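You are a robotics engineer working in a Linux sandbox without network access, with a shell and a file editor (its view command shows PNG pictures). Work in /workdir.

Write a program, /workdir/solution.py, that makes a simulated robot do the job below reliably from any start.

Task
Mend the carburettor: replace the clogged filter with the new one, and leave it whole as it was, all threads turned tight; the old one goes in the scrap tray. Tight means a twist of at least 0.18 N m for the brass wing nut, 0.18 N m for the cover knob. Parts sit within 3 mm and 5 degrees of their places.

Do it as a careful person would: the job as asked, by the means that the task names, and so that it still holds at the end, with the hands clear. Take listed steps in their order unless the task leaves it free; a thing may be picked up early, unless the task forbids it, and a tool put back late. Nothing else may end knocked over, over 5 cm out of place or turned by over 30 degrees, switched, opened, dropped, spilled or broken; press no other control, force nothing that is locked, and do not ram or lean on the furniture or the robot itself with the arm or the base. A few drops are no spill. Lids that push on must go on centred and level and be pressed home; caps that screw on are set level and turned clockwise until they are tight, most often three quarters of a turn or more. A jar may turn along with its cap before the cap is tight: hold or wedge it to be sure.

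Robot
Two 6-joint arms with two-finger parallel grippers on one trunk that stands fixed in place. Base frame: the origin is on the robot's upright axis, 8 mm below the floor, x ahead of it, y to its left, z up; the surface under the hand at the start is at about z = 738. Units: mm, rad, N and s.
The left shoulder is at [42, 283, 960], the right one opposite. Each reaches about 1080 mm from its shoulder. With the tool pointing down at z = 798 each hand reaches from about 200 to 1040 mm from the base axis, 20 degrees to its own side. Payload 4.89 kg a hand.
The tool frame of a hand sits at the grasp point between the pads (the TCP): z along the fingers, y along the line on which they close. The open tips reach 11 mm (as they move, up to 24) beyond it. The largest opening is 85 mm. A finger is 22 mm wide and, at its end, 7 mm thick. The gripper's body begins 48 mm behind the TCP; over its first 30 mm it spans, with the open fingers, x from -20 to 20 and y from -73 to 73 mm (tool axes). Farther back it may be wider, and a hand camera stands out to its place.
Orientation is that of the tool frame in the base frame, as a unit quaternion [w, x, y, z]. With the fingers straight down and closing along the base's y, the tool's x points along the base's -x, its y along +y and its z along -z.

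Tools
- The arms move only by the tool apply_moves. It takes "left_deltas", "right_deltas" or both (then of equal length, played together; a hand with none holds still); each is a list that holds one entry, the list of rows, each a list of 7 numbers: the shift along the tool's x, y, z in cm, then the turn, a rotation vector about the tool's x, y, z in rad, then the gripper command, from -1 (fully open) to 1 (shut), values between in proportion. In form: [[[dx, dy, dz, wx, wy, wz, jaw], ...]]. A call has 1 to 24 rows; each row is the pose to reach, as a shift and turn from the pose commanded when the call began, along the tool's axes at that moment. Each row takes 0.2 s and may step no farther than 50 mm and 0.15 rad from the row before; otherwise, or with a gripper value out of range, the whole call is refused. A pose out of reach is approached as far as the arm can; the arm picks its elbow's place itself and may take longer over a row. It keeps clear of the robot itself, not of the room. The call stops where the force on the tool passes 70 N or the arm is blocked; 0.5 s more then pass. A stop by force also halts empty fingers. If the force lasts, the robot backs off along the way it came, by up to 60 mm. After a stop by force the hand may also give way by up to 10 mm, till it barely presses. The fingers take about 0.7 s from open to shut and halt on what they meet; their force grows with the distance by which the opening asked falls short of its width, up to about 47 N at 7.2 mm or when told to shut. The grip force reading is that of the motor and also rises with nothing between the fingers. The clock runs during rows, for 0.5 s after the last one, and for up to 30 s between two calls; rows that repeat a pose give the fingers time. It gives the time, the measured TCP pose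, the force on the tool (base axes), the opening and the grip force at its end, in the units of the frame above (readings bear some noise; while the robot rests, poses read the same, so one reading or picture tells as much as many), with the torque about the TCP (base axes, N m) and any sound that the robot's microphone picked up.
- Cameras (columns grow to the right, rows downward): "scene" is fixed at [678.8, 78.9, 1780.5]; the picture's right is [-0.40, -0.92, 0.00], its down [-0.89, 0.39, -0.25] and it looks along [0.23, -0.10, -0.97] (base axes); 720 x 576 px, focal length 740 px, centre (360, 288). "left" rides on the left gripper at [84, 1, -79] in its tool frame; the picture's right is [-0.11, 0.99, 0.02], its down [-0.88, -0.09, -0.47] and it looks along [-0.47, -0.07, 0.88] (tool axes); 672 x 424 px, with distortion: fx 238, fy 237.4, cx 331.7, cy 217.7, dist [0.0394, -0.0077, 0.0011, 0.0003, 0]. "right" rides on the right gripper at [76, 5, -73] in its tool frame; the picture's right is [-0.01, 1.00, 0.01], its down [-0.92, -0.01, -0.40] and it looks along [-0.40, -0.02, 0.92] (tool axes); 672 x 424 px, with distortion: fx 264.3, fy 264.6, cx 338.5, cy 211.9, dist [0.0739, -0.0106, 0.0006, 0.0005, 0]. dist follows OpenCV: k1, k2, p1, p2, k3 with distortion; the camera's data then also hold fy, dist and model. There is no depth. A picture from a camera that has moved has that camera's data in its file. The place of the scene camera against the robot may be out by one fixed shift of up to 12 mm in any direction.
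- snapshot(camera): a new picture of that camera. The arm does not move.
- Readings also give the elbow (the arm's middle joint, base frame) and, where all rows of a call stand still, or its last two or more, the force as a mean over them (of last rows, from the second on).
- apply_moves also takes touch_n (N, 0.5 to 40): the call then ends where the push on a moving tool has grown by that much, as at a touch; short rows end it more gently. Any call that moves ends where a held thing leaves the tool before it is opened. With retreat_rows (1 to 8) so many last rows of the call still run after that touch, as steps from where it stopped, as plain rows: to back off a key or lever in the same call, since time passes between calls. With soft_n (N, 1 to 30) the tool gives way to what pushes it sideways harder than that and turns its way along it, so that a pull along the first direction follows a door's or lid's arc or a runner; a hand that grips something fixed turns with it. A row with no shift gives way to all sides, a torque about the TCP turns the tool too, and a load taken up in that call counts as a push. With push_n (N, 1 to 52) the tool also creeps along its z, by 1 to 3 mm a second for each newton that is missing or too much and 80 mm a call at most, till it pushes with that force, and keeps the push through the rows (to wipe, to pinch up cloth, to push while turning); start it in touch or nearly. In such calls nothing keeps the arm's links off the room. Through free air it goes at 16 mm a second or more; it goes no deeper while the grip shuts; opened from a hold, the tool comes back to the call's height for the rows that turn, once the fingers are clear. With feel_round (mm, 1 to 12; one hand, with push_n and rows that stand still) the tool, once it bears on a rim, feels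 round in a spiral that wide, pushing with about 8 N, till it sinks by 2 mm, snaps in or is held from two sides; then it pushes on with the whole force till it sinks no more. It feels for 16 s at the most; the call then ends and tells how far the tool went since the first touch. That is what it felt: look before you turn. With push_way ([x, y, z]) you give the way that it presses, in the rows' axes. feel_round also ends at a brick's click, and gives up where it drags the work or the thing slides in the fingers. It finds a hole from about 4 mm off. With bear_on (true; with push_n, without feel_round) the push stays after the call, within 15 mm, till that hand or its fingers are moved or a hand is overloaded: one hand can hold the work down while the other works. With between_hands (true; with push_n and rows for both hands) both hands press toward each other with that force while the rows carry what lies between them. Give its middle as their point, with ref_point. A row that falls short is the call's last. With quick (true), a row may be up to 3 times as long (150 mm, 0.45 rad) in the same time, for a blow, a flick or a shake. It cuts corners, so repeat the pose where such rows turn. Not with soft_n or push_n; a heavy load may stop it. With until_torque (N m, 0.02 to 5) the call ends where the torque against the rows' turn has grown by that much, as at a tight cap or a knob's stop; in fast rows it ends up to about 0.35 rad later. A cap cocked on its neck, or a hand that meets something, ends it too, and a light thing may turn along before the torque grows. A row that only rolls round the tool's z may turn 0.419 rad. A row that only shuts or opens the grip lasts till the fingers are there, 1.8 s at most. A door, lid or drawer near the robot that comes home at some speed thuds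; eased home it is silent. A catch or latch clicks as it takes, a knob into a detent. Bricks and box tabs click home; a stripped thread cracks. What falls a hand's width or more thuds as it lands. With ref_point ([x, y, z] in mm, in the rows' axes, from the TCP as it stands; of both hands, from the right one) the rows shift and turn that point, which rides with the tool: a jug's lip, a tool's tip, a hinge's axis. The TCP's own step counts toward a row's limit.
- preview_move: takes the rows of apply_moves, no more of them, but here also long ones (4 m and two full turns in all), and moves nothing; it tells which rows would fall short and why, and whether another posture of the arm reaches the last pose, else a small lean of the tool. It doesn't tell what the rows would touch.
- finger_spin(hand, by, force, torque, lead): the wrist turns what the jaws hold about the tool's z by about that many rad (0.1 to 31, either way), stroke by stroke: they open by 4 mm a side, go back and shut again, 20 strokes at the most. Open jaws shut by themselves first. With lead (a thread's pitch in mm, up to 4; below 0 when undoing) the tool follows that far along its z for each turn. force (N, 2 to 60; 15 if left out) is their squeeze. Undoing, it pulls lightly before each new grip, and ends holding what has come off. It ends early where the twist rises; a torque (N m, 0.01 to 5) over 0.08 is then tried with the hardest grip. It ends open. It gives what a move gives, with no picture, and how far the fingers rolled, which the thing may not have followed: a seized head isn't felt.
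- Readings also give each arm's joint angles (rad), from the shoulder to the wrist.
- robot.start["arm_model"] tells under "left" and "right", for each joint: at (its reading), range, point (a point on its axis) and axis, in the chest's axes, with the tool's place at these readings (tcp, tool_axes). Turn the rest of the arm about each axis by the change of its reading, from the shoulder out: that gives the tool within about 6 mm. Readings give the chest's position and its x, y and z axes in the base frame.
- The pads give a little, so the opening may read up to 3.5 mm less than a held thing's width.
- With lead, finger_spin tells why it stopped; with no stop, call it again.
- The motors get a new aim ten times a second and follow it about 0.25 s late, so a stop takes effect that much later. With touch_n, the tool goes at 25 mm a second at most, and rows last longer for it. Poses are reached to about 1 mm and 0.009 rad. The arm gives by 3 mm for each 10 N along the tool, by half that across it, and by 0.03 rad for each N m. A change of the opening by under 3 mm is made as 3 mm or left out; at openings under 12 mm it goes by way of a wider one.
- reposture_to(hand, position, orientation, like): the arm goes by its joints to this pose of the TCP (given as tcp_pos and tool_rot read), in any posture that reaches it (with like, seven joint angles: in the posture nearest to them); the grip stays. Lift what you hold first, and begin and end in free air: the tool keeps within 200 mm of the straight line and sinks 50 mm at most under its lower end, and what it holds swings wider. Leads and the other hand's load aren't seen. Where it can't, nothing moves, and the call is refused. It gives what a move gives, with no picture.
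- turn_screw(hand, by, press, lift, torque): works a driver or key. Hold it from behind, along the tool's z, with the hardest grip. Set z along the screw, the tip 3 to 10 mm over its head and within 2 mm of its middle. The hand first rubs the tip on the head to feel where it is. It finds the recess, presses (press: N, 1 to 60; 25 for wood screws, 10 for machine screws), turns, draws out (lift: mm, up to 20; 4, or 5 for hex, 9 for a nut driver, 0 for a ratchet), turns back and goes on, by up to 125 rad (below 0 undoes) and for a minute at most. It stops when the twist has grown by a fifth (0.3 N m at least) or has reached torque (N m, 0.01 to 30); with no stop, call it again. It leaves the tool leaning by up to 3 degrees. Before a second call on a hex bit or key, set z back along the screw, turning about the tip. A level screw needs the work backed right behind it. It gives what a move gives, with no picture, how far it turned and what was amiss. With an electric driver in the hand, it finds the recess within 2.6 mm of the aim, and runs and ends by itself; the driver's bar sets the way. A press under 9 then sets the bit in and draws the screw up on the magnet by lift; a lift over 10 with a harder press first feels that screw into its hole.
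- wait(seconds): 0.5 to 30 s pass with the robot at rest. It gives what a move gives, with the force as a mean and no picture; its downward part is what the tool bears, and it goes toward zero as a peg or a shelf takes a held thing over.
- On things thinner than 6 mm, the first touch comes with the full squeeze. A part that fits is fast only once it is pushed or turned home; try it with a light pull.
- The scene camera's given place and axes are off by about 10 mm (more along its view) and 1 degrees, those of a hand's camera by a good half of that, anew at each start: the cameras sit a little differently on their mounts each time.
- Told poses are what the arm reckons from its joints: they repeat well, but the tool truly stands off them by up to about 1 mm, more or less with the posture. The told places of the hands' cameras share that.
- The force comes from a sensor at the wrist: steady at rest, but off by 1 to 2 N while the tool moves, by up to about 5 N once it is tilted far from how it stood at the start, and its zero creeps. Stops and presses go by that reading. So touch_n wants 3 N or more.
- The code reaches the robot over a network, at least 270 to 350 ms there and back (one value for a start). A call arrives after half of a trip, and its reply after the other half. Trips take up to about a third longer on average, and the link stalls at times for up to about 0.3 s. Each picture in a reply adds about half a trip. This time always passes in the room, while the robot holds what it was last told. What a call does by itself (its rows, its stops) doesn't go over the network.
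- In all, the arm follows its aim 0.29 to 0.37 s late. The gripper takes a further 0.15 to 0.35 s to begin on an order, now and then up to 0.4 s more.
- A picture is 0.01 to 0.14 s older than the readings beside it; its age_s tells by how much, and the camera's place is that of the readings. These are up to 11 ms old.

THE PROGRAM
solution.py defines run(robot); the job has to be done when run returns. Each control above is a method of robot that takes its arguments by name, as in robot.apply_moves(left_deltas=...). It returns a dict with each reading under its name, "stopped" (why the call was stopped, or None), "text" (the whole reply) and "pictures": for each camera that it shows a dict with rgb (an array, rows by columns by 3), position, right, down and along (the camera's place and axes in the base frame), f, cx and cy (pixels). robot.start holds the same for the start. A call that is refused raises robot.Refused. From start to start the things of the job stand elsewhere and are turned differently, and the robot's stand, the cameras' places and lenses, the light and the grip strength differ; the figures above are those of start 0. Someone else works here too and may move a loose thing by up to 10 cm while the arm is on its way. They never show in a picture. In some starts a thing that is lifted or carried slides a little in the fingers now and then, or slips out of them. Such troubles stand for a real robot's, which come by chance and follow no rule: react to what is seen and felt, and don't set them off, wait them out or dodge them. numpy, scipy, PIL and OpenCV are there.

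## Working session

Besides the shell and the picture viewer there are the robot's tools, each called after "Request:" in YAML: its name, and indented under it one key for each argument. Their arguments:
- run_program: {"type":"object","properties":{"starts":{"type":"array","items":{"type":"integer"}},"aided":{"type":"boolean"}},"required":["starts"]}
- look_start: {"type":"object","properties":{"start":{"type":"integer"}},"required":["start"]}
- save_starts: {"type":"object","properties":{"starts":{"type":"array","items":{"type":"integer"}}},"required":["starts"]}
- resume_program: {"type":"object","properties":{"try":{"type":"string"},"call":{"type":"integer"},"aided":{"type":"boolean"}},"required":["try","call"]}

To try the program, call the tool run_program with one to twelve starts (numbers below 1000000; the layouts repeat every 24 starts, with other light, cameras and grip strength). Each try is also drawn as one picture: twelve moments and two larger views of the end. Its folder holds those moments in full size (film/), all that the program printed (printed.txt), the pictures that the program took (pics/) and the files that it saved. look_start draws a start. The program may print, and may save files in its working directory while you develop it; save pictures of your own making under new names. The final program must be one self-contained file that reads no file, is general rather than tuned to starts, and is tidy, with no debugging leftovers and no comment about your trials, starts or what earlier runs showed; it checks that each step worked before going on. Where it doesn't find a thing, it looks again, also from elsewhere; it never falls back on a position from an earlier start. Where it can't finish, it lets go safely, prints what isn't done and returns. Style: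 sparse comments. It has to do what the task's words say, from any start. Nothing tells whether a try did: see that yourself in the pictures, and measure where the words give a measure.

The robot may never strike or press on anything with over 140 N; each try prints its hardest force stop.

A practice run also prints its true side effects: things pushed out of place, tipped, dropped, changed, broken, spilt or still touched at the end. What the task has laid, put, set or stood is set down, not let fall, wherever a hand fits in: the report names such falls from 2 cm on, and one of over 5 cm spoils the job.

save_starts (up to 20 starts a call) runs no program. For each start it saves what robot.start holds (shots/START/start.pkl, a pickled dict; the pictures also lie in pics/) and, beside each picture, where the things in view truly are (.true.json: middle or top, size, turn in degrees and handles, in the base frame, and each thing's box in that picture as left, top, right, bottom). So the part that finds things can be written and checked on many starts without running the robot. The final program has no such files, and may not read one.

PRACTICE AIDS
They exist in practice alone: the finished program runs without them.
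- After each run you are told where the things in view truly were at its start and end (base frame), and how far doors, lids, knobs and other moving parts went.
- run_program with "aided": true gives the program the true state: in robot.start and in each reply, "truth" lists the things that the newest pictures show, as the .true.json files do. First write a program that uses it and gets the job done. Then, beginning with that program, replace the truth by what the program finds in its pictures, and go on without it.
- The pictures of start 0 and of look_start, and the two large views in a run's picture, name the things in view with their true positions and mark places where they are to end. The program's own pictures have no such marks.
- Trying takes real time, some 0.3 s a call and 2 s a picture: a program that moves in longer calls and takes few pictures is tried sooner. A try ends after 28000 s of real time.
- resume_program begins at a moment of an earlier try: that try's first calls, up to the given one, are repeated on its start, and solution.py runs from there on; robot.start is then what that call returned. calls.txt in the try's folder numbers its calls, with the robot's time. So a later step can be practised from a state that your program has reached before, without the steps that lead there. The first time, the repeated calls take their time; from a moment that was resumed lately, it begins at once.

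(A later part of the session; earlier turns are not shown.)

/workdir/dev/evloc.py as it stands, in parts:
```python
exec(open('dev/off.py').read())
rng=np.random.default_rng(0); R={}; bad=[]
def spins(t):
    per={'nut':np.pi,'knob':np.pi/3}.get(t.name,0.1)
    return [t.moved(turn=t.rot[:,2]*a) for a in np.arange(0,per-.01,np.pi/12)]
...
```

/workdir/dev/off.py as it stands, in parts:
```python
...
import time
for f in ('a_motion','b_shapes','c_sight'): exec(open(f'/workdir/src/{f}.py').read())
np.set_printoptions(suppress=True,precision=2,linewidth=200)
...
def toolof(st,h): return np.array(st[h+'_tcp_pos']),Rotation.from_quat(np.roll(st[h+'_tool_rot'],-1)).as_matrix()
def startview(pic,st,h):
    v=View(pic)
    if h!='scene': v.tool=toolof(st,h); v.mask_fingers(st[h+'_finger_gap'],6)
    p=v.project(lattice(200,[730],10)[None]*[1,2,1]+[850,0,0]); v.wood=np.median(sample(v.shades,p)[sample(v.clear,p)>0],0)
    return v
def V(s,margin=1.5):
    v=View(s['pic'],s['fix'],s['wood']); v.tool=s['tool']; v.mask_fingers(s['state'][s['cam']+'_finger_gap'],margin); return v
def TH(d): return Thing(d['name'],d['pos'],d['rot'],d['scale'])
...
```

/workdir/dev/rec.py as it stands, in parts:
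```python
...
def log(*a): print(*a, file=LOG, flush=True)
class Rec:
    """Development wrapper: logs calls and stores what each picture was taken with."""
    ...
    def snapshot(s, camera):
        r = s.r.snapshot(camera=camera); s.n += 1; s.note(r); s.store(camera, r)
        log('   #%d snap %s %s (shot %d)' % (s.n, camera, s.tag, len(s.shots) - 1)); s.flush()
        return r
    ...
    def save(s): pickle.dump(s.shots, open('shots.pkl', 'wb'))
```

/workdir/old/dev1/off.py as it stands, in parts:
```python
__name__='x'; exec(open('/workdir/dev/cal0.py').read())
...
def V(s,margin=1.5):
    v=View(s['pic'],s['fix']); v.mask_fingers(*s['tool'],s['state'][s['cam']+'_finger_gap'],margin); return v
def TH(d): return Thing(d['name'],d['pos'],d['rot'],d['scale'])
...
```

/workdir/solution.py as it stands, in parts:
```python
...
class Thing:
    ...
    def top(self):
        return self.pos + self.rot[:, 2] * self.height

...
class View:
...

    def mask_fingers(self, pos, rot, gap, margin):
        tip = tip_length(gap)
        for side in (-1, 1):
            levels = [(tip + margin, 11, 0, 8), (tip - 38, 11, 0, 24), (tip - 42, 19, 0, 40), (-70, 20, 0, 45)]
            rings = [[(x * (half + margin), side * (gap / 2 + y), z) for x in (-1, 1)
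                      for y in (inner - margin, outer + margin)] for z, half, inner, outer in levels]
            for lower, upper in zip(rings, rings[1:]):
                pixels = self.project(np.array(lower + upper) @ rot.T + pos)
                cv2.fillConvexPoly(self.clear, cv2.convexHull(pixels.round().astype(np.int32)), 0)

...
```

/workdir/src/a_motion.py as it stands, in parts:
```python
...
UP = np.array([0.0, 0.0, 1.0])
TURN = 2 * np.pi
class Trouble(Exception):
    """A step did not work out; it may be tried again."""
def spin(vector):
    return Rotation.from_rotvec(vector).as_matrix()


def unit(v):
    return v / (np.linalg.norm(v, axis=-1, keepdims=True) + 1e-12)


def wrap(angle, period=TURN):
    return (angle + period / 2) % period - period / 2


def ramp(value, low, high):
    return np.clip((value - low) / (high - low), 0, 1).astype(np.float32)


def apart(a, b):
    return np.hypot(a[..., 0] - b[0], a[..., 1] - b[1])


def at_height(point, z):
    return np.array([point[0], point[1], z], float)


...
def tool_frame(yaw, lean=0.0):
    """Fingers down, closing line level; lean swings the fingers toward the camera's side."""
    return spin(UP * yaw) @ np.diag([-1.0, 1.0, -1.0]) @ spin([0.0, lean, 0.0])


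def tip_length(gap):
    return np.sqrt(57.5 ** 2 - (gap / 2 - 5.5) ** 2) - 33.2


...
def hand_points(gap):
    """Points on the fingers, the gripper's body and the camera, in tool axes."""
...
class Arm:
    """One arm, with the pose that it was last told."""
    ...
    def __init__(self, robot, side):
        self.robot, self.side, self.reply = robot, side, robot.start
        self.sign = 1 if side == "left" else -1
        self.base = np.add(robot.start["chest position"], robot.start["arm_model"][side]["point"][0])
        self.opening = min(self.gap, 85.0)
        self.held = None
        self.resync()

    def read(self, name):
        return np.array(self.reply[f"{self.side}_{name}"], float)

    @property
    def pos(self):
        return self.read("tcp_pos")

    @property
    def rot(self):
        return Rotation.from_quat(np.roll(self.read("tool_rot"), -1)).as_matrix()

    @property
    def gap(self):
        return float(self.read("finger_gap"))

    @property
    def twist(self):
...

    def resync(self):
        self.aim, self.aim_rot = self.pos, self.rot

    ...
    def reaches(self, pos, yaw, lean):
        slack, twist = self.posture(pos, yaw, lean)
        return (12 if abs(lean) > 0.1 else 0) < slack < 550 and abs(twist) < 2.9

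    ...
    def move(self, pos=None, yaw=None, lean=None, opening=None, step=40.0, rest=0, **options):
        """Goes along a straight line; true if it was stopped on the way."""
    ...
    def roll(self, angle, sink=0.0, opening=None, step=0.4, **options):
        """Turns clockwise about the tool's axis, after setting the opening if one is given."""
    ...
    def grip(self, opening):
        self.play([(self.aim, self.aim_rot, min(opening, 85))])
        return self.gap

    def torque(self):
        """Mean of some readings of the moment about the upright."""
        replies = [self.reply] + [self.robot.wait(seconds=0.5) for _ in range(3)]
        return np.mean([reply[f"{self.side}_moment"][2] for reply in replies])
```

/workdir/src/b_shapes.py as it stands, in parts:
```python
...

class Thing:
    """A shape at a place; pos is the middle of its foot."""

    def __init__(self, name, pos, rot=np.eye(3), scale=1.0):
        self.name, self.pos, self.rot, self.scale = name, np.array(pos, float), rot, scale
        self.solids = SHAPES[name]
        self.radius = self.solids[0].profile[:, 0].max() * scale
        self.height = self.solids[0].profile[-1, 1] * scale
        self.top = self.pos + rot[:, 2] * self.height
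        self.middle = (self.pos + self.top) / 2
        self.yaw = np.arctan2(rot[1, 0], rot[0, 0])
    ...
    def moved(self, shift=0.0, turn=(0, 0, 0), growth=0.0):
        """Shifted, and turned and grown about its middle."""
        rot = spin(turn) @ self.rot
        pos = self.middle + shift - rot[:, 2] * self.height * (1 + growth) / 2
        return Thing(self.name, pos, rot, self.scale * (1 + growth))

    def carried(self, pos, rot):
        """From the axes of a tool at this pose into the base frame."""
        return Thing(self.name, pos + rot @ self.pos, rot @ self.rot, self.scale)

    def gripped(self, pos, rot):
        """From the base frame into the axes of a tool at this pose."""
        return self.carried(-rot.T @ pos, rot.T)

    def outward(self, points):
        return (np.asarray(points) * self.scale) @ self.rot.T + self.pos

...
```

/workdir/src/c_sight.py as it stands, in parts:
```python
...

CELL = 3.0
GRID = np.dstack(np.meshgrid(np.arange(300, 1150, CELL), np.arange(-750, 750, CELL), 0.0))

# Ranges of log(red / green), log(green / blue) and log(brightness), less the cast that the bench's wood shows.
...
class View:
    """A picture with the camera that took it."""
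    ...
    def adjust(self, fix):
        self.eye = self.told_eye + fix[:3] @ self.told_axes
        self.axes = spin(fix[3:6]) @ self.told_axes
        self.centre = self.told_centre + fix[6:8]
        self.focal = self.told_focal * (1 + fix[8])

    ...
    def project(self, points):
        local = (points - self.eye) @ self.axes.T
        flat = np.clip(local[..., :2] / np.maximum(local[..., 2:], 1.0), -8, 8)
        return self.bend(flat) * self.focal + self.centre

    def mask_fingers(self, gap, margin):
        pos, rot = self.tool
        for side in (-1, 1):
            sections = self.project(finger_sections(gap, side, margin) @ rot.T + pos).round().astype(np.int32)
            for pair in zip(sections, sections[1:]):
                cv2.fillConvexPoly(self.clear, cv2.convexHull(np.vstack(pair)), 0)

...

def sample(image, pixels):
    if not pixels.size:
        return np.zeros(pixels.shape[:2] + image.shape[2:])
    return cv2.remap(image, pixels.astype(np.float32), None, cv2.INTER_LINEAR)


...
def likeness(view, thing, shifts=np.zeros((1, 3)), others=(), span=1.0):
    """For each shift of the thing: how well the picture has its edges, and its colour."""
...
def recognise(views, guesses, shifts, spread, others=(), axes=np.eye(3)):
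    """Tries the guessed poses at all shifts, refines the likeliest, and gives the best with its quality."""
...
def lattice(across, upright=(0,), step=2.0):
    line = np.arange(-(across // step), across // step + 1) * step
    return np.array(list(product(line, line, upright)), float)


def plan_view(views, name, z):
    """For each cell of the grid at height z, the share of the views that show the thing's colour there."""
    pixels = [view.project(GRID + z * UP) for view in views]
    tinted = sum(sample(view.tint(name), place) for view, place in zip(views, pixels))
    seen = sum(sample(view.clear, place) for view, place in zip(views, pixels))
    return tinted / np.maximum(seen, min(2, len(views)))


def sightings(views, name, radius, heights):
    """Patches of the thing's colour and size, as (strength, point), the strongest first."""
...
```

View /tmp/a.png

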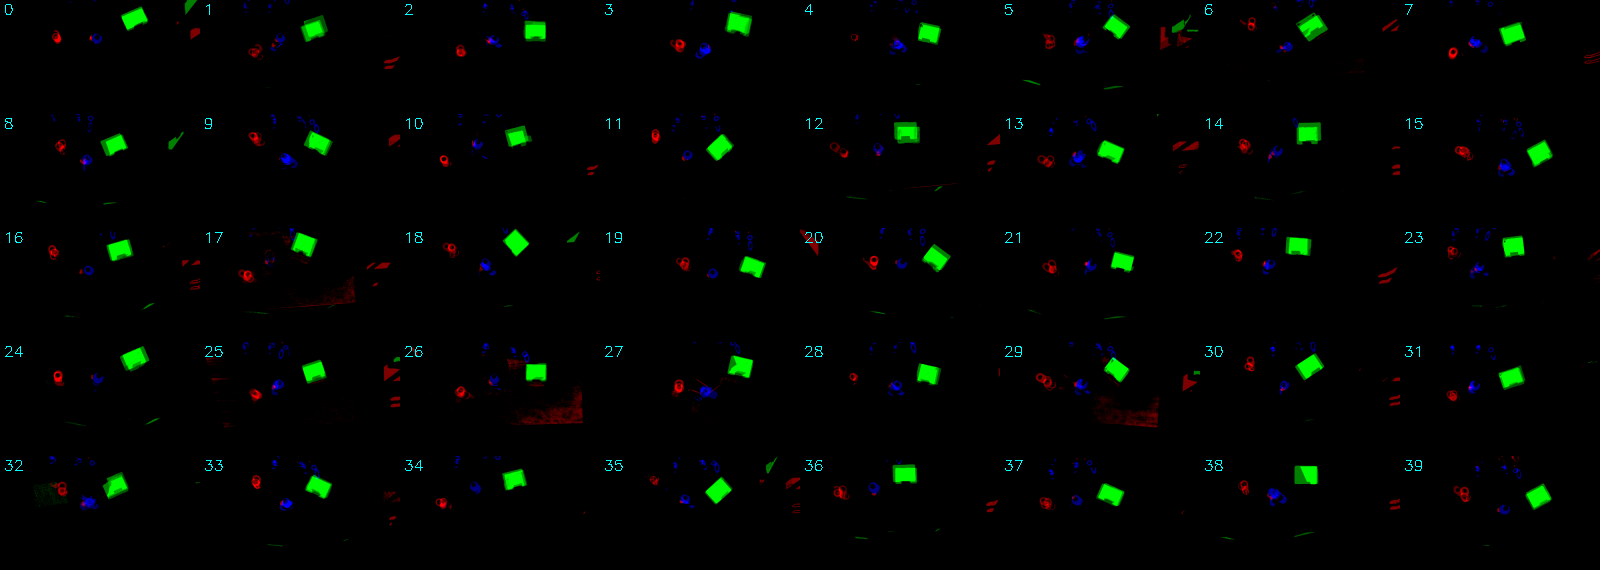

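```bash
cd /workdir && python - <<'E'
p='src/c_sight.py'; s=open(p).read()
s=s.replace('''CELL = 3.0
''','''CELL = 3.0
AHEAD = np.array([850.0, 0.0, 735.0])
''')
s=s.replace('''    def mask_fingers(self, gap, margin):
        pos, rot = self.tool
''','''    def mask_fingers(self, pos, rot, gap, margin):
        self.tool = pos, rot
''')
s=s.replace('''def sample(image, pixels):''','''class Camera:
    """A camera, with the correction of its told place and the colour in which it shows the bench."""

    def __init__(self, robot, name, arm=None):
        self.robot, self.name, self.arm = robot, name, arm
        self.fix, self.wood = np.zeros(9), np.zeros(3)
        picture = robot.start["pictures"][name]
        if arm:
            view = View(picture)
            self.bracket = view.axes @ (arm.pos - view.eye), view.axes @ arm.rot
        view = self.look(6, picture)
        pixels = view.project(AHEAD + lattice(200, step=10)[None] * [1, 2, 1])
        self.wood = np.median(sample(view.shades, pixels)[sample(view.clear, pixels) > 0], 0)

    def look(self, margin=1.5, picture=None):
        view = View(picture or self.robot.snapshot(camera=self.name)["pictures"][self.name], self.fix, self.wood)
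        if self.arm:
            pos, rot = self.bracket
            view.mask_fingers(view.told_eye + pos @ view.told_axes, view.told_axes.T @ rot, self.arm.gap, margin)
        return view


def sample(image, pixels):''')
open(p,'w').write(s)

p='src/b_shapes.py'; s=open(p).read()
s=s.replace('''

class Thing:''','''PERIOD = {"base": np.pi, "nut": np.pi, "knob": np.pi / 3}


class Thing:''')
s=s.replace('''    def outward(self, points):''','''    def spins(self, step=np.pi / 12):
        """Its turns about its own axis that look different."""
        return [self.moved(turn=self.rot[:, 2] * a) for a in np.arange(0, PERIOD.get(self.name, step) - 0.01, step)]

    def outward(self, points):''')
open(p,'w').write(s)

p='dev/off.py'; s=open(p).read()
s=s.replace("v.tool=toolof(st,h); v.mask_fingers(","v.mask_fingers(*toolof(st,h),").replace("v.tool=s['tool']; v.mask_fingers(","v.mask_fingers(*s['tool'],").replace("'c_sight')","'c_sight','d_bench','e_job')")
open(p,'w').write(s)

p='src/a_motion.py'; s=open(p).read()
s=s.replace('''        self.held = None
        self.resync()
''','''        self.camera = Camera(robot, side, self)
        self.held = self.dropped = self.width = None
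        self.resync()
''')
open(p,'w').write(s)
E
cat > src/d_bench.py <<'E'


# The bench

STUD, CROWN = 146.0, 153.6
SEAT = {"old filter": 51.85, "new filter": 51.85, "plate": 103.6, "nut": 111.8, "cover": 51.85, "knob": 135.0}
TALL = ("old filter", "new filter", "cover")
TWISTS = np.linspace(-2.7, 2.7, 13)
LEANS = np.array([-0.65, -0.5, -0.35, -0.2, 0, 0.2, 0.35, 0.45, 0.55, 0.65, 0.75, 0.85, 0.95, 1.1])

# Height and width where the pads go, least height of the fingertips, most tilt, and the axis to close along.
Hold = namedtuple("Hold", "height width floor tilt axis", defaults=[4, None])
HOLDS = {
    "old filter": [Hold(40, 60, 28)],
    "new filter": [Hold(40, 60, 28)],
    "plate": [Hold(3, 60, 1.5)],
    "nut": [Hold(6, 16.4, 3, axis=1), Hold(12.5, 35, 1, axis=0)],
    "cover": [Hold(76, 47.6, 67.7, tilt=2.2), Hold(30, 79, 2)],
    "knob": [Hold(12.5, 33, 3.5)],
}
Grasp = namedtuple("Grasp", "cost pos yaw lean width")


def gape(width):
    return np.clip(width + 18, 44, 85)


def righted(thing, yaw, lean):
    """The lean at which a part that is held at this yaw and lean would stand upright."""
    fall = np.arctan2(thing.rot[:, 2] @ tool_frame(yaw)[:, 0], thing.rot[2, 2])
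    return 0.2 + wrap(lean + fall - 0.2) if thing.tilt > 0.06 else lean


def grasp_point(thing, hold, yaw, lean, ground):
    def corner(angle):
        return 9 * np.cos(angle) + 11 * abs(np.sin(angle))

    height, slant = hold.height * thing.scale, righted(thing, yaw, lean)
    if abs(slant) < 1.5:
        height = max(height, hold.floor * thing.scale + corner(slant))
    pad = thing.pos + thing.rot[:, 2] * height
    pad[2] = max(pad[2], ground + 1.2 + corner(lean))
    return pad - tool_frame(yaw, lean)[:, 2] * (tip_length(hold.width * thing.scale) - 9)


class Bench:
    """Where everything is, and where a hand fits."""

    def __init__(self):
        self.base = Thing("base", AHEAD)
        self.mounted = dict.fromkeys(("old filter", "plate", "nut", "cover", "knob"), 0.0)  # height over its seat
        self.loose = {}
        self.room = self.tray = np.zeros(GRID.shape[:2])  # distance of each cell from the border

    @property
    def scale(self):
        return self.base.scale

    @property
    def table(self):
        return self.base.pos[2]

    @property
    def body(self):
        return Thing("body", self.base.pos, scale=self.scale)

    def level(self, height):
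        return self.base.pos + UP * height * self.scale

    def seated(self, name):
        return Thing(name, self.level(SEAT[name]) + UP * self.mounted.get(name, 0), scale=self.scale)

    def where(self, name):
        return self.loose.get(name) or self.seated(name)

    def forget(self, name):
        self.mounted.pop(name, None)
        self.loose.pop(name, None)

    def note(self, thing):
        self.forget(thing.name)
        if apart(thing.pos, self.base.pos) < (16 if thing.name in TALL else 5) and thing.tilt < 0.3:
            self.mounted[thing.name] = thing.pos[2] - self.level(SEAT[thing.name])[2]
        else:
            self.loose[thing.name] = thing

    def scenery(self, without=None):
        return [self.body, *(self.where(name) for name in (*self.mounted, *self.loose) if name != without)]

    def obstacles(self, without):
        rim = GRID[(self.tray > 0) & (self.tray < 7)] + UP * (self.table + 28)
        return cKDTree(np.vstack([rim, *(thing.cloud for thing in (self.base, *self.scenery(without)))]))

    def map_room(self, views):
        bare = ndimage.binary_closing(plan_view(views, "wood", self.table) > 0.4, iterations=2)
        self.room = ndimage.distance_transform_edt(bare) * CELL

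    def green(self, views):
        return np.minimum(*(plan_view(views, "tray", self.table + z) for z in (0, 28))) > 0.6

    def map_tray(self, views):
        labels, count = ndimage.label(self.green(views))
        sizes = np.bincount(labels.ravel())[1:]
        if not count or sizes.max() * CELL ** 2 < 6000:
            raise Trouble("the scrap tray is not in sight")
        hull = cv2.convexHull(np.argwhere(labels.T == sizes.argmax() + 1).astype(np.int32))
        self.tray = ndimage.distance_transform_edt(cv2.fillConvexPoly(np.zeros_like(labels), hull, 1)) * CELL

    def tray_moved(self, view):
        green = self.green([view])
        inside = ndimage.binary_dilation(self.tray > 0, iterations=3)
        return np.sum(green & inside) < 100 or np.sum(green & ~inside) > 60

    def tray_place(self, arm):
        good = self.tray > min(45, self.tray.max() - 3)
        cost = 2 * np.maximum(apart(GRID, arm.base) - 985, 0) - ndimage.gaussian_filter(self.tray, 5)
        return at_height(GRID[good][cost[good].argmin()], self.table + 4)

    def parking(self, arms):
        """A bare place near the carburettor that both arms reach."""
        margin = np.minimum(self.room - 75, apart(GRID, self.base.pos) - 175)
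        for thing in self.loose.values():
            margin = np.minimum(margin, apart(GRID, thing.middle) - 90 - thing.radius)
        stretch = np.max([apart(GRID, arm.base) for arm in arms], 0)
        cost = apart(GRID, self.base.pos) + np.maximum(stretch, 870) - np.minimum(self.room, 130)
        cost -= 20 * np.minimum(margin, 0)
        return at_height(GRID.reshape(-1, 3)[cost.argmin()], self.table)

    def fits(self, arm, obstacles, point, pos, yaw, lean, width):
        """Whether the hand can stand at this pose to work at the point."""
        if apart(point, self.base.pos) < 16 or not arm.reaches(pos, yaw, lean):
            return arm.reaches(pos, yaw, lean)
        shape = hand_points(gape(width))
        hand = pos + shape @ tool_frame(yaw, lean).T
        clear = obstacles.query(hand, distance_upper_bound=20)[0] > np.interp(shape[:, 2], (-70, 15), (16, 1))
        return clear.all() and hand[:, 2].min() > self.table - 1

    def delivery(self, arm, obstacles, held, goal, twist, lean, width):
        """The tool's position and yaw that stand the held part on the goal, if there are any."""
        foot = held.carried(0, tool_frame(0, lean)).ground
        for turn in sorted([twist, *TWISTS], key=lambda t: abs(t - twist)):
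            yaw = arm.heading(goal) + turn
            pos = goal - spin(UP * yaw) @ foot
            over = pos + UP * max(0, self.table + 40 - goal[2])
            if arm.reaches(over, yaw, lean) and self.fits(arm, obstacles, goal, pos, yaw, lean, width):
                return pos, yaw
        return None

    def grasps(self, arm, thing):
        tall, upright, ground = thing.name in TALL, thing.tilt < 0.4, thing.ground
        heading = arm.heading(ground)
        for rank, hold in enumerate(HOLDS[thing.name][:1 if upright else None]):
            line = np.cross(UP, thing.rot[:, 2]) if hold.axis is None else thing.rot[:, hold.axis]
            if thing.tilt > hold.tilt or abs(line[2]) > 0.6:
                continue
            across = wrap(np.arctan2(-line[0], line[1]) - heading + np.array([0, np.pi]))
            for twist, lean in product(TWISTS if np.linalg.norm(line) < 0.39 else across, LEANS):
                yaw = heading + twist
                if upright:
                    cost = 3 * abs(lean - 0.35 * tall) + 0.1 * abs(twist - 2.7 * arm.sign * tall)
                else:
                    end = righted(thing, yaw, lean)
                    cost = 10 * abs(end - np.clip(end, LEANS[0], LEANS[-1])) + abs(lean + end - 0.4) / 2 + rank
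                pos = grasp_point(thing, hold, yaw, lean, ground[2])
                yield Grasp(cost, pos, yaw, lean, hold.width * self.scale)

    def grasp(self, arm, thing, goal=None):
        """The handiest way for the arm to take the part and bring it to the goal, if there is one."""
        obstacles = self.obstacles(thing.name)
        by_stud = thing.name in self.mounted or goal is not None
        for grasp in sorted(self.grasps(arm, thing), key=lambda g: g.cost):
            _, pos, yaw, lean, width = grasp
            # The stud has to pass the palm, and the flat parts need level fingertips.
            if by_stud and (abs(lean) < 0.3 if thing.name in TALL else lean):
                continue
            if self.fits(arm, obstacles, thing.pos, pos, yaw, lean, width):
                held = thing.gripped(pos, tool_frame(yaw, lean))
                if goal is None or self.delivery(arm, obstacles, held, goal, 2.7 * arm.sign, lean, width):
                    return grasp
        return None
E
cat > src/e_job.py <<'E'


# The job

SHORTEST_THREAD = {"nut": 6.5, "knob": 4.5}
HALF_STROKE = {"nut": np.pi / 2, "knob": 2.7}
TIGHT = 0.33
CAMERA_SPREAD = [4, 4, 4, 0.008, 0.008, 0.008, 1, 1, 0.005]


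def redness(view):
    red, green, blue = np.moveaxis(view.rgb, -1, 0)
    return ramp(red / (np.maximum(green, blue) + 8), 1.7, 2.3)


def resting_poses(name, scale):
    """The ways in which a part may lie, over the origin."""
    tilts = {"plate": [], "nut": [0.75, 1.8], "knob": [0.8]}.get(name, [np.pi / 2])
    upright = Thing(name, np.zeros(3), scale=scale)
    poses = upright.spins() + ([] if "filter" in name else upright.moved(turn=[np.pi, 0, 0]).spins())
    for tilt, start, yaw in product(tilts, upright.spins(np.pi / 2), np.arange(24) * TURN / 24):
        poses.append(start.moved(turn=[0, tilt, 0]).moved(turn=UP * yaw))
    return [pose.moved(-pose.ground) for pose in poses]


class Job:
    def __init__(self, robot):
        self.robot = robot
        self.arms = [Arm(robot, "left"), Arm(robot, "right")]
        self.overhead = Camera(robot, "scene")
        self.bench = Bench()
        self.threads = {}
        self.busy = None
        self.attempt = 0

    # Getting about

    def nearest(self, point):
        return min(self.arms, key=lambda arm: apart(arm.base, point))

    def use(self, arm):
        """Draws back the other arm, or both."""
        other = self.busy
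        if other and other is not arm:
            home = np.array([500.0, other.sign * 400, 1040])
            self.rise(other)
            other.move(home, other.heading(home) + other.twist, 0)
        self.busy = arm

    def clear_height(self, arm):
        """Height of the TCP at which the hand and its load pass over everything."""
        highest = self.bench.level(CROWN + 6 if "knob" in self.bench.mounted else STUD)[2]
        return highest + 15 + max(20, arm.pos[2] - arm.load.ground[2] if arm.held else 0)

    def rise(self, arm):
        if arm.aim[2] < self.clear_height(arm) - 3:
            arm.move(at_height(arm.aim, self.clear_height(arm)))

    def travel(self, arm, pos, yaw, lean=0.0, opening=None):
        self.use(arm)
        if apart(pos, arm.aim) > 25 or abs(yaw - arm.yaw) + abs(lean - arm.lean) > 0.5:
            self.rise(arm)
            swing = yaw - arm.heading(pos) - arm.twist
            if abs(swing) > 0.7 and not arm.held:
                if abs(arm.lean) > 0.05:
                    arm.move(lean=0)
                arm.roll(-swing)
            arm.move(at_height(pos, max(pos[2], self.clear_height(arm))), yaw, lean, opening)
        miss = np.linalg.norm(pos - arm.aim) + 30 * (abs(yaw - arm.yaw) + abs(lean - arm.lean))
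        if miss > 2 or opening not in (None, arm.opening):
            arm.move(pos, yaw, lean, opening)

    # Looking

    def survey(self):
        """Views of the whole bench, from other places at each attempt."""
        views = []
        for arm in self.arms:
            aside = self.attempt % 3
            pos = np.array([600 - 30 * aside, arm.sign * (220 + 80 * aside), 1050 + 20 * aside])
            self.travel(arm, pos, 0.0, -0.3, 85)
            views.append(arm.camera.look(6))
        self.use(None)
        return [*views, self.overhead.look()]

    def get_bearings(self):
        bench, views = self.bench, self.survey()
        covers = [point for _, point in sightings(views, "cover", 38, AHEAD[2] + np.arange(70, 140, 10))
                  if apart(point, self.nearest(point).base) < 980]
        if not covers:
            raise Trouble("the carburettor is not in sight")
        bench.base = Thing("base", at_height(covers[0], AHEAD[2]))
        for arm in sorted(self.arms, key=lambda arm: apart(arm.base, covers[0])):
            self.calibrate(arm, arm is self.nearest(covers[0]))
        views = self.survey()
        middle = bench.level(105)
        for _, point in sightings(views[2:], "cover", 38, [middle[2]])[:1]:
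            if apart(point, middle) < 60:
                self.overhead.fix[:3] += views[2].told_axes @ (middle - point)
                views[2].adjust(self.overhead.fix)
        bench.map_room(views)
        bench.map_tray(views)
        filters = self.glimpses(views, "new filter")
        if not filters:
            raise Trouble("the new filter is not in sight")
        bench.note(Thing("new filter", at_height(filters[0], bench.table + 5), scale=bench.scale))

    def calibrate(self, arm, first):
        """Views the carburettor from all round and fits both it and the camera; the first hand also feels its top."""
        guess, crown = self.bench.base, self.bench.level(CROWN) + UP * self.bench.mounted["knob"]
        back = at_height(unit(arm.base[:2] - crown[:2]), 0)
        views = []
        for inward, twist, lean in [(90, 0, 0), *((0, twist, 0) for twist in TWISTS[::3]), (0, 2.7, 0.5)]:
            pos = crown + inward * back + (50 + inward / 4) * UP
            self.travel(arm, pos, arm.heading(pos) + arm.sign * twist, lean, 85)
            views.append(arm.camera.look(6))

        def build(values):
            for view in views:
                view.adjust(values[:9])
            scale, slack = guess.scale + values[12], self.bench.mounted["knob"] + values[13]
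            foot = crown + values[9:12] - UP * (CROWN * scale + slack)
            return [Thing("cover", foot + UP * SEAT["cover"] * scale, scale=scale),
                    Thing("base", foot, spin(UP * values[14]), scale),
                    Thing("knob", foot + UP * (SEAT["knob"] * scale + slack), spin(UP * values[15]), scale)]

        spread = [*CAMERA_SPREAD, 30, 30, 15 * first, 0.05 * first, 1.5 * first, 9, 9]
        values = fit(views, lambda v: build(v)[:1], spread, [40, 25, 12, 6], images=[redness(v) for v in views])[0]
        for n, name in ((1, "base"), (2, "knob")):
            things = build(values)
            values[13 + n] = max(things[n].spins(0.07), key=lambda thing: sum(
                likeness(view, thing, others=things[:2 - n], span=2.5)[0, 0] for view in views)).yaw
            values, shares, _ = fit(views, lambda v: build(v)[:n + 1], spread, [6, 3, 2, 1.5], values)
        if shares.mean(1).min() < 0.45:
            raise Trouble("the views of the carburettor do not agree")
        if first:
            crown[2] = self.feel(arm, build(values)[2].top)
            values[11] = spread[11] = 0
            values = fit(views, build, spread, [4, 2, 1.5], values)[0]
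            self.bench.base = build(values)[1]
            self.bench.mounted["knob"] += values[13]
        arm.camera.fix = values[:9]

    def feel(self, arm, point):
        """Height of the surface that was seen at the point."""
        pos = point + UP * tip_length(0)
        self.travel(arm, pos + 25 * UP, arm.heading(pos), 0, 0)
        arm.grip(0)
        if not (arm.move(pos + 4 * UP, touch_n=3) or arm.move(pos - 6 * UP, step=0.8, touch_n=3)):
            raise Trouble("the fingers did not meet the knob")
        return arm.pos[2] - tip_length(0)

    def track(self, view, *loads):
        """Follows the carburettor by its base plate."""
        bench, spread = self.bench, [3, 3, 0, 0, 0, 0.06]
        others = [*bench.scenery(), *loads]
        base, quality = refine([view], bench.base, spread, others)
        if quality < 0.55:
            base, quality = recognise([view], bench.base.spins(0.1), lattice(105, step=3.5), spread, others)
        if quality > 0.55:
            bench.base = base

    def match(self, views, guess):
        """The part near where it is expected, with the quality of the match."""
        others = [self.bench.body]
        if guess.name in TALL or apart(guess.pos, self.bench.base.pos) > 5:
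            guesses = guess.spins() if guess.tilt < 0.4 else [guess]
            return recognise(views, guesses, lattice(16), [3, 3, 0.7, 0.02, 0.02, 0.2], others)
        shifts = lattice(0, np.arange(-4, 5) if guess.name in SHORTEST_THREAD else [0])
        return recognise(views, guess.spins(), shifts, [0.3, 0.3, 3 if len(shifts) > 1 else 0.7, 0, 0, 0.2], others)

    def locate(self, arm, name):
        view = arm.camera.look()
        if name in self.bench.mounted:
            self.track(view)
        thing, quality = self.match([view], self.bench.where(name))
        if quality < 0.35:
            raise Trouble(f"the {name} is not where it was")
        self.bench.note(thing)
        return thing

    def inspect(self, arm):
        """Sees how the part now sits in the fingers."""
        view = arm.camera.look()
        thing, quality = recognise([view], [arm.held.carried(*view.tool)], lattice(0, np.arange(-12, 2)),
                                   [1, 0.3, 3, 0.01, 0.03, 0.2], [self.bench.body], tool_frame(arm.yaw))
        if quality < 0.35 or thing.tilt > 0.08:
            raise Trouble(f"the {thing.name} has shifted in the fingers")
        arm.held = thing.gripped(*view.tool)
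        self.track(view, thing)

    def glimpses(self, views, name, top=70):
        """Places within reach that show the part's colour."""
        radius = max(13, self.bench.seated(name).radius)
        return [point for _, point in sightings(views, name, radius, self.bench.table + np.arange(8, top, 12))
                if apart(point, self.nearest(point).base) < 1100]

    def examine(self, name, spot):
        """Views a spot from three sides and gives the part, however it lies, with the quality of the match."""
        bench, arm, views = self.bench, self.nearest(spot), []
        cloud = bench.obstacles(name).data
        pos = at_height(spot, cloud[apart(cloud, spot) < 120, 2].max(initial=bench.table + 75) + 35)
        for twist in np.array([2.1, 0, -2.1]) * np.sign(arm.twist):
            self.travel(arm, pos, arm.heading(pos) + twist, 0, 85)
            views.append(arm.camera.look(3))
        found = [(None, 0)]
        if apart(spot, bench.base.pos) < 100:
            self.track(views[1])
            for z in (0, 7) if name in SHORTEST_THREAD else (0,):
                found.append(self.match(views, Thing(name, bench.level(SEAT[name]) + z * UP, scale=bench.scale)))
        for point in [point for point in self.glimpses(views, name, 150) if apart(point, spot) < 160][:3]:
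            guesses = [pose.moved(at_height(point, bench.table)) for pose in resting_poses(name, bench.scale)]
            floors = np.arange(0, 125 if apart(point, bench.base.pos) < 50 else 13, 4)
            found.append(recognise(views, guesses, lattice(15, floors, 3), [5, 5, 5, 0.1, 0.1, 0.2],
                                   bench.scenery(name)))
        return max(found, key=lambda entry: entry[1])

    def search(self, name):
        """Finds a part again: where it was last, or anywhere on the bench."""
        def spots():
            yield self.bench.where(name).middle
            yield from self.glimpses(self.survey(), name)[:4]

        for spot in spots():
            thing, quality = self.examine(name, spot)
            if quality > 0.3 and apart(thing.middle, spot) > 40:
                thing, quality = self.examine(name, thing.middle)
            if quality > 0.5:
                return self.bench.note(thing)
        raise Trouble(f"the {name} is not to be found")

    # Handling

    def approach(self, arm, name, goal=None):
        """Sets the open fingers round the part, once it is seen to stay put."""
        thing, settled = self.bench.where(name), False
        for _ in range(5):
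            grasp = self.bench.grasp(arm, thing, goal)
            if not grasp:
                raise Trouble(f"the {arm.side} hand does not get at the {name}")
            self.travel(arm, grasp.pos + 40 * UP, grasp.yaw, grasp.lean, gape(grasp.width))
            if settled:
                break
            before, thing = thing, self.locate(arm, name)
            settled = apart(before.middle, thing.middle) < 4
        if not settled or arm.move(grasp.pos + 2 * UP, grasp.yaw, grasp.lean, touch_n=6):
            raise Trouble(f"the fingers did not get round the {name}")
        arm.move(arm.aim + grasp.pos - arm.pos)
        arm.width = grasp.width
        before, thing = thing, self.locate(arm, name)
        if apart(before.middle, thing.middle) > 4:
            raise Trouble(f"the {name} has moved")
        return thing

    def take(self, arm, thing):
        if abs(arm.grip(arm.squeeze) + 1 - arm.width) > 3:
            raise Trouble(f"the fingers did not close on the {thing.name}")
        held = thing.gripped(arm.pos, arm.rot)
        axis = held.rot[:, 2]
        arm.held = held.moved([0, -held.middle[1], 0], np.cross(axis, axis * [1, 0, 1]))
        self.bench.loose.pop(thing.name, None)

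    def let_go(self, arm):
        thing, arm.held = arm.load, None
        self.bench.note(thing)
        arm.grip(gape(arm.width))

    def handiest(self, name, goal=None):
        """The arm that best takes the part and brings it to the goal, if one does."""
        thing = self.bench.where(name)
        grasps = {arm: self.bench.grasp(arm, thing, goal) for arm in self.arms}
        point = thing.pos if goal is None else goal
        return min((arm for arm in self.arms if grasps[arm]), default=None,
                   key=lambda arm: grasps[arm].cost + apart(arm.base, point) / 100)

    def pick(self, name, goal=None):
        arm = self.handiest(name, goal)
        if not arm:
            raise Trouble(f"no hand gets at the {name}")
        self.take(arm, self.approach(arm, name, goal))
        self.lift_off(arm)
        return arm

    def fetch(self, name, goal):
        """Takes the part upright for the goal; it is righted or handed on by way of the bench if need be."""
        for _ in range(4):
            if self.bench.where(name).tilt < 0.07 and self.handiest(name, goal):
                return self.pick(name, goal)
            self.park(self.pick(name))
        raise Trouble(f"no hand can bring the {name} to its place")

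    def lift_off(self, arm):
        """Draws the held part straight up if it is on the stud."""
        load, begin = arm.load, arm.aim
        way = self.bench.level(STUD)[2] + 8 - load.pos[2]
        if apart(load.pos, self.bench.base.pos) < 16 and way > 0 and arm.move(begin + way * UP, touch_n=9):
            arm.move(begin, touch_n=9)
            self.let_go(arm)
            raise Trouble(f"the {load.name} catches on the stud")
        self.bench.forget(load.name)

    def carry(self, arm, goal, above, lean):
        twist = arm.yaw - arm.heading(arm.load.pos)
        pose = self.bench.delivery(arm, self.bench.obstacles(None), arm.held, goal, twist, lean, arm.width)
        if not pose:
            raise Trouble(f"the {arm.side} hand does not get the {arm.held.name} to its place")
        self.travel(arm, pose[0] + above * UP, pose[1], lean)

    def lower(self, arm, z):
        """Lowers the held part until it bears on something; gives its height over z."""
        if not arm.move(arm.aim + UP * (z - 10 - arm.load.ground[2]), step=3.5, touch_n=3.5):
            raise Trouble(f"nothing bears the {arm.held.name}")
        return arm.load.ground[2] - z

    def set_down(self, arm, place):
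        name, slide = arm.held.name, self.lower(arm, place[2])
        if slide > 16:
            self.bench.room[apart(GRID, place) < 60] = 0
            raise Trouble(f"something is in the way of the {name}")
        arm.held = arm.load.moved(-slide * UP).gripped(arm.pos, arm.rot)
        self.let_go(arm)
        arm.move(arm.aim + 40 * UP)
        if self.bench.where(name).tilt > 0.2:
            self.search(name)
        else:
            self.locate(arm, name)

    def park(self, arm):
        place = self.bench.parking(self.arms)
        self.carry(arm, place, 30, np.clip(righted(arm.load, arm.yaw, arm.lean), LEANS[0], LEANS[-1]))
        self.set_down(arm, place)

    def steer(self, arm, point):
        """Brings a point of the tool's frame over the stud, sinking by up to 4.5 mm."""
        for _ in range(3):
            miss = at_height(self.bench.base.pos - arm.pos - arm.rot @ point, 0)
            if np.linalg.norm(miss) < 0.3:
                break
            arm.move(arm.aim + miss - 1.5 * UP)

    def put_on(self, name):
        """Brings the part over the stud and lowers it until it rests."""
        bench = self.bench
        arm = self.fetch(name, bench.level(STUD))
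        for _ in range(3):
            self.carry(arm, bench.level(STUD), 13, arm.lean)
            self.inspect(arm)
            if apart(arm.load.pos, bench.base.pos) < 10 and arm.load.pos[2] > bench.level(STUD)[2] + 7:
                break
        rest = bench.level(SEAT[name])[2] + self.threads.get(name, 0)
        self.steer(arm, arm.held.pos)
        if name in TALL and not arm.move(arm.aim + UP * (rest + 24 - arm.load.pos[2]), touch_n=5):
            self.inspect(arm)
            self.steer(arm, arm.held.top if name == "cover" else arm.held.pos)
        leeway = np.clip((bench.level(STUD)[2] - rest) / 2, 2, 4)
        for attempt in range(4):
            if self.lower(arm, rest) < leeway:
                return self.let_go(arm)
            self.inspect(arm)
            if arm.load.pos[2] - rest < leeway:
                return self.let_go(arm)
            if attempt % 2:
                arm.move(rest=3, push_n=8, feel_round=4, push_way=(-arm.aim_rot[2]).tolist())
            else:
                arm.move(arm.aim + 7 * UP)
                self.steer(arm, arm.held.top if name == "cover" else arm.held.pos)
        raise Trouble(f"the {name} does not go over the stud")

    # Threads

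    def regrip(self, arm, name, twist, look):
        """Opens, turns the wrist to about this twist, and sets the fingers round the nut or knob again."""
        arm.held = None
        turn = arm.twist - twist
        if name == "nut":
            turn = np.round(turn / np.pi) * np.pi
        arm.roll(turn, opening=gape(arm.width - 7))
        if look:
            thing = self.locate(arm, name)
            yaw = arm.yaw + (wrap(thing.yaw - arm.yaw, np.pi) if name == "nut" else 0)
            miss = grasp_point(self.bench.seated(name), HOLDS[name][0], yaw, 0, 0) - arm.pos
            if np.linalg.norm(miss) > 6:
                raise Trouble("the carburettor has moved")
            if np.linalg.norm(miss) > 0.8 or abs(yaw - arm.yaw) > 0.06:
                arm.move(arm.aim + miss, yaw, 0)

    def crack(self, arm):
        """Loosens the thread, pressing down as much as keeps the carburettor from turning along."""
        begin = arm.aim
        for depth in (2.5, 5, 8):
            before = self.bench.base.yaw
            arm.move(begin - depth * UP)
            arm.roll(-0.45, step=0.05)
            self.track(arm.camera.look())
            turned = wrap(self.bench.base.yaw - before, np.pi)
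            if turned < 0.15:
                break
            arm.roll(turned, step=0.05)
        arm.move(begin)

    def unscrew(self, name):
        bench, arm, half = self.bench, self.nearest(self.bench.base.pos), HALF_STROKE[name]
        thing = self.approach(arm, name)
        facing = thing.yaw - arm.yaw
        arm.grip(arm.squeeze)
        self.crack(arm)
        turns = 0
        for stroke in range(30):
            turn = max(half - arm.twist, 0.2)
            arm.roll(-turn, -turn / TURN, arm.squeeze)
            turns += turn / TURN
            bench.mounted[name] += turn / TURN
            if max(turns, bench.mounted[name]) > SHORTEST_THREAD[name]:
                low, begin = arm.pos[2], arm.aim
                self.take(arm, bench.seated(name).moved(turn=UP * (arm.yaw + facing)))
                if not arm.move(begin + 5 * UP, step=2, touch_n=3.5) and arm.pos[2] > low + 3.5:
                    self.threads[name] = bench.mounted[name]
                    self.lift_off(arm)
                    return arm
                arm.move(begin)
            self.regrip(arm, name, -half, stroke % 3 == 2 or arm.held)
        raise Trouble(f"the {name} does not come off")

    def tighten(self, arm, name):
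        """Turns on in small steps, pressing down so that the carburettor stays; true if the thread is tight."""
        self.regrip(arm, name, 1.0, True)
        zero, twists, begin = arm.torque(), [0], arm.aim
        arm.grip(arm.squeeze)
        arm.move(begin - 2 * UP)
        while twists[-1] < TIGHT and len(twists) < (18 if max(twists) > 0.12 else 8):
            arm.roll(0.08, 0.25)
            twists.append(arm.torque() - zero)
        arm.roll(-0.03, arm.aim[2] - begin[2])
        return max(twists) > 0.85 * TIGHT

    def screw_on(self, name):
        bench, arm, half = self.bench, self.nearest(self.bench.base.pos), HALF_STROKE[name]
        self.approach(arm, name)
        for stroke in range(30):
            self.regrip(arm, name, half - 0.3, stroke % 3 == 2)
            turn = half + arm.twist
            near = bench.mounted[name] < turn / TURN + 1
            if not arm.roll(turn, turn / TURN, arm.squeeze, 0.25 if near else 0.4, until_torque=0.1 if near else 0.2):
                bench.mounted[name] -= turn / TURN
            elif self.tighten(arm, name):
                return arm.grip(gape(arm.width))
        raise Trouble(f"the {name} does not get tight")

    # Steps

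    def take_off(self, name):
        if name in self.bench.mounted:
            self.park(self.unscrew(name) if name in SHORTEST_THREAD else self.pick(name))
        elif apart(self.bench.where(name).middle, self.bench.base.pos) < 120:
            self.park(self.pick(name))

    def scrap(self, name):
        bench = self.bench

        def inside():
            thing = bench.where(name)
            depth = bench.tray.flat[apart(GRID, thing.middle).argmin()]
            return depth > thing.radius and thing.ground[2] < bench.table + 12

        bench.map_tray(self.survey())
        if inside():
            return
        place = bench.tray_place(self.nearest(GRID.reshape(-1, 3)[bench.tray.argmax()]))
        arm = self.fetch(name, place)
        self.carry(arm, place, 36, arm.lean)
        if bench.tray_moved(arm.camera.look()):
            raise Trouble("the scrap tray has moved")
        self.set_down(arm, place)
        if bench.tray_moved(arm.camera.look()) or not inside():
            raise Trouble(f"the {name} is not in the scrap tray")

    def put_back(self, name):
        bench = self.bench
        if name == "new filter" and not self.attempt:
            self.search(name)
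        if name not in bench.mounted:
            self.put_on(name)
        if name in SHORTEST_THREAD:
            self.screw_on(name)
        arm = self.busy
        arm.move(arm.aim + 30 * UP)
        miss = self.locate(arm, name).pos - bench.level(SEAT[name])
        if np.linalg.norm(miss) > 2.7:
            self.take_off(name)
            raise Trouble(f"the {name} did not sit in its place")

    def free_hands(self):
        """Sets down what is held and draws the open fingers up."""
        arm = self.busy
        if not arm:
            return
        arm.resync()
        if arm.dropped:
            self.bench.note(arm.dropped)
            arm.dropped = None
        if arm.held:
            self.lift_off(arm)
            self.park(arm)
        elif arm.width and arm.opening < gape(arm.width):
            arm.grip(gape(arm.width))
        self.rise(arm)

    def persist(self, step, *names):
        """Runs a step; after trouble, frees the hands, finds the part again and starts the step anew."""
        for self.attempt in range(7):
            try:
                if self.attempt:
                    self.free_hands()
                    for name in names:
                        self.search(name)
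                step(*names)
                return True
            except (Trouble, self.robot.Refused) as trouble:
                print(f"Trouble: {trouble}")
        return False

    def work(self):
        parts = ["knob", "cover", "nut", "plate"]
        steps = [(self.get_bearings,), *((self.take_off, name) for name in parts), (self.scrap, "old filter"),
                 *((self.put_back, name) for name in ("new filter", *parts[::-1]))]
        while steps and self.persist(*steps[0]):
            del steps[0]
        self.persist(lambda: self.use(None) if self.attempt else (self.free_hands(), self.use(None)))
        for step, *names in steps:
            print("Not done:", step.__name__.replace("_", " "), *names)
        if not steps:
            print("The filter is changed, both threads are tight, and the old filter is in the scrap tray.")


def run(robot):
    Job(robot).work()
E
python - <<'E'
p='/workdir/src/a_motion.py'; s=open(p).read()
s=s.replace('''    def resync(self):''','''    @property
    def squeeze(self):
        """The opening to ask for: narrow parts get the hardest grip."""
        return self.width - 5.5 if self.width > 20 else 0.0

    def resync(self):''')
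open(p,'w').write(s)
E
cat > dev/hooks.py <<'E'

import traceback
def brief(x):
    if isinstance(x, Thing): return '<%s %s tilt %.2f yaw %.2f>' % (x.name, x.pos.round(1), x.tilt, x.yaw)
    if isinstance(x, Arm): return x.side
    if isinstance(x, View): return 'v%d' % getattr(x, 'shot', -1)
    if isinstance(x, (tuple, list)): return '(' + ' '.join(brief(y) for y in x[:8]) + ')'
    if isinstance(x, (float, np.floating)): return '%.2f' % x
    return str(x).replace('\n', ' ')
STACK = []
def hook(owner, name, enter=False, args=True):
    f = owner[name] if isinstance(owner, dict) else getattr(owner, name)
    def g(*a, **k):
        text = name + (brief(a[1:]) if args else '')
        if enter: log('>' * (len(STACK) + 1), text)
        STACK.append(text)
        try: r = f(*a, **k)
        except Exception as e:
            if not hasattr(e, 'told'): e.told = 1; log('TROUBLE', type(e).__name__, e, 'in', STACK)
            raise
        finally: STACK.pop()
        if r is not None: log('=', text, brief(r))
        return r
    g.__name__ = name
    owner.__setitem__(name, g) if isinstance(owner, dict) else setattr(owner, name, g)
for n in 'get_bearings take_off scrap put_back search examine pick park put_on unscrew screw_on tighten crack free_hands calibrate survey approach inspect'.split(): hook(Job, n, True)
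for n in 'feel lower glimpses match locate track'.split(): hook(Job, n)
for n in 'tray_moved tray_place parking'.split(): hook(Bench, n)
hook(Arm, 'torque')
_refine, _fit, _look = refine, fit, Camera.look
def refine(*a, **k):
    r = _refine(*a, **k)
    if not STACK[-1].startswith('match'): log('  refine', brief(r))
    return r
def fit(*a, **k):
    r = _fit(*a, **k)
    if len(a[0]) > 4: log('  fit', brief(r[0]), brief(r[1].mean(0)), brief(r[1].mean(1)))
    return r
def look(s, margin=1.5, picture=None):
    s.robot.tag = ' '.join(STACK[-2:])
    v = _look(s, margin, picture)
    if picture is None:
        th = lambda t: t and dict(name=t.name, pos=t.pos, rot=t.rot, scale=t.scale); b = JOB.bench; v.shot = len(s.robot.shots) - 1
        s.robot.shots[-1].update(fix=s.fix.copy(), wood=s.wood, tool=s.arm and v.tool, held=s.arm and s.arm.held and th(s.arm.load), mounted=dict(b.mounted), base=th(b.base), loose={k: th(t) for k, t in b.loose.items()}, stack=list(STACK))
    return v
Camera.look = look
def run(robot):
    global JOB
    rec = Rec(robot); JOB = Job(rec)
    try: JOB.work()
    except Exception: print(traceback.format_exc()[-900:]); log(traceback.format_exc())
    finally:
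        log('END cpu', time.process_time()); rec.snapshot(camera='scene'); rec.save()
E
cat > dev/build.sh <<'E'
cd /workdir && cat src/*.py dev/rec.py dev/hooks.py $* > solution.py && python -m py_compile solution.py && python -m pyflakes solution.py 2>/dev/null | head
E
sh dev/build.sh; wc -l src/*; sed -i 's/\[body\],s\[.tool.\]\[1\])/[body],tool_frame(np.arctan2(-s["tool"][1][0,1],s["tool"][1][1,1])))/' dev/evloc.py; python dev/evloc.py | tail -24
```

```text
  208 src/a_motion.py
  114 src/b_shapes.py
  233 src/c_sight.py
  180 src/d_bench.py
  536 src/e_job.py
 1271 total
held cover             33 med [-0.05 -0.02 -1.08  0.36  0.    0.8   0.04] sd [0.52 0.2  1.58 0.38 0.  ] qmin 0.24
held cover (stud)      24 med [ 0.09 -0.06 -0.26  0.43  0.    0.85  0.04] sd [0.41 0.12 1.25 0.27 0.  ] qmin 0.49
held knob              19 med [ 0.14 -0.04  0.06  0.31  0.02  0.97  0.04] sd [0.32 0.13 0.69 0.3  0.59] qmin 0.75
held knob (stud)       19 med [ 0.11 -0.05 -0.36  0.31  0.01  0.97  0.04] sd [0.13 0.12 0.37 0.22 0.53] qmin 0.91
held new filter        14 med [0.35 0.04 0.58 0.3  0.   0.65 0.04] sd [0.55 0.15 0.4  0.19 0.  ] qmin 0.39
held new filter (stud) 20 med [ 0.22 -0.13  0.61  0.43  0.    0.68  0.04] sd [0.68 0.21 0.32 0.17 0.  ] qmin 0.25
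held nut               21 med [ 0.02  0.04  0.23  0.32 -0.1   0.8   0.04] sd [0.14 0.19 0.56 0.32 0.29] qmin 0.68
held nut (stud)        21 med [0.02 0.   0.21 0.39 0.   0.74 0.04] sd [0.15 0.18 0.5  0.27 0.42] qmin 0.64
held old filter        27 med [0.07 0.02 0.14 0.57 0.   0.64 0.04] sd [0.56 0.23 0.83 0.23 0.  ] qmin 0.55
held old filter (stud) 12 med [ 0.15 -0.04 -0.21  0.32  0.    0.62  0.04] sd [0.17 0.1  0.94 0.21 0.  ] qmin 0.57
held plate             35 med [0.26 0.07 0.09 0.21 0.   0.84 0.04] sd [0.3  0.21 0.34 0.16 0.  ] qmin 0.72
held plate (stud)      21 med [0.38 0.05 0.2  0.17 0.   0.87 0.04] sd [0.32 0.17 0.62 0.12 0.  ] qmin 0.79
loose cover            19 med [-0.44  0.3  -0.14  0.27  0.    0.89  0.04] sd [0.57 0.44 0.25 0.2  0.  ] qmin 0.67
loose knob             19 med [ 0.49 -0.26  0.16  0.18 -0.06  0.96  0.06] sd [0.26 0.37 0.22 0.1  0.49] qmin 0.92
loose new filter       17 med [-0.27 -0.06 -0.01  0.59  0.    0.74  0.05] sd [0.57 0.5  0.3  0.32 0.  ] qmin 0.44
loose nut              22 med [-0.13  0.15 -0.03  0.22 -0.44  0.84  0.13] sd [0.46 0.29 0.04 0.14 0.34] qmin 0.79
loose old filter       16 med [-0.96  0.07  0.3   1.03  0.    0.82  0.04] sd [0.71 0.49 0.24 0.71 0.  ] qmin 0.66
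loose plate            22 med [-0.08  0.3   0.05  0.96  0.    0.68  0.04] sd [0.51 0.4  0.39 0.74 0.  ] qmin 0.60
on cover               19 med [ 0.17 -0.04 -0.1   0.18  0.    0.91  0.08] sd [0.18 0.18 0.1  0.1  0.  ] qmin 0.85
on knob                91 med [ 0.1  -0.06 -0.47  0.   -0.07  0.93  0.09] sd [0.07 0.12 0.43 0.   0.35] qmin 0.78
on new filter          10 med [ 0.51 -0.24  0.03  0.19  0.    0.74  0.07] sd [0.37 0.44 0.11 0.11 0.  ] qmin 0.66
on nut                 125 med [-0.02 -0.02  0.02  0.   -0.13  0.79  0.13] sd [0.02 0.18 0.42 0.   1.09] qmin 0.62
on old filter          12 med [ 0.43 -0.07  0.1   0.22  0.    0.75  0.07] sd [0.09 0.25 0.34 0.23 0.  ] qmin 0.69
on plate               22 med [-1.81  0.14  0.05  0.55  0.    0.77  0.07] sd [0.61 0.24 0.17 0.35 0.  ] qmin 0.54
```

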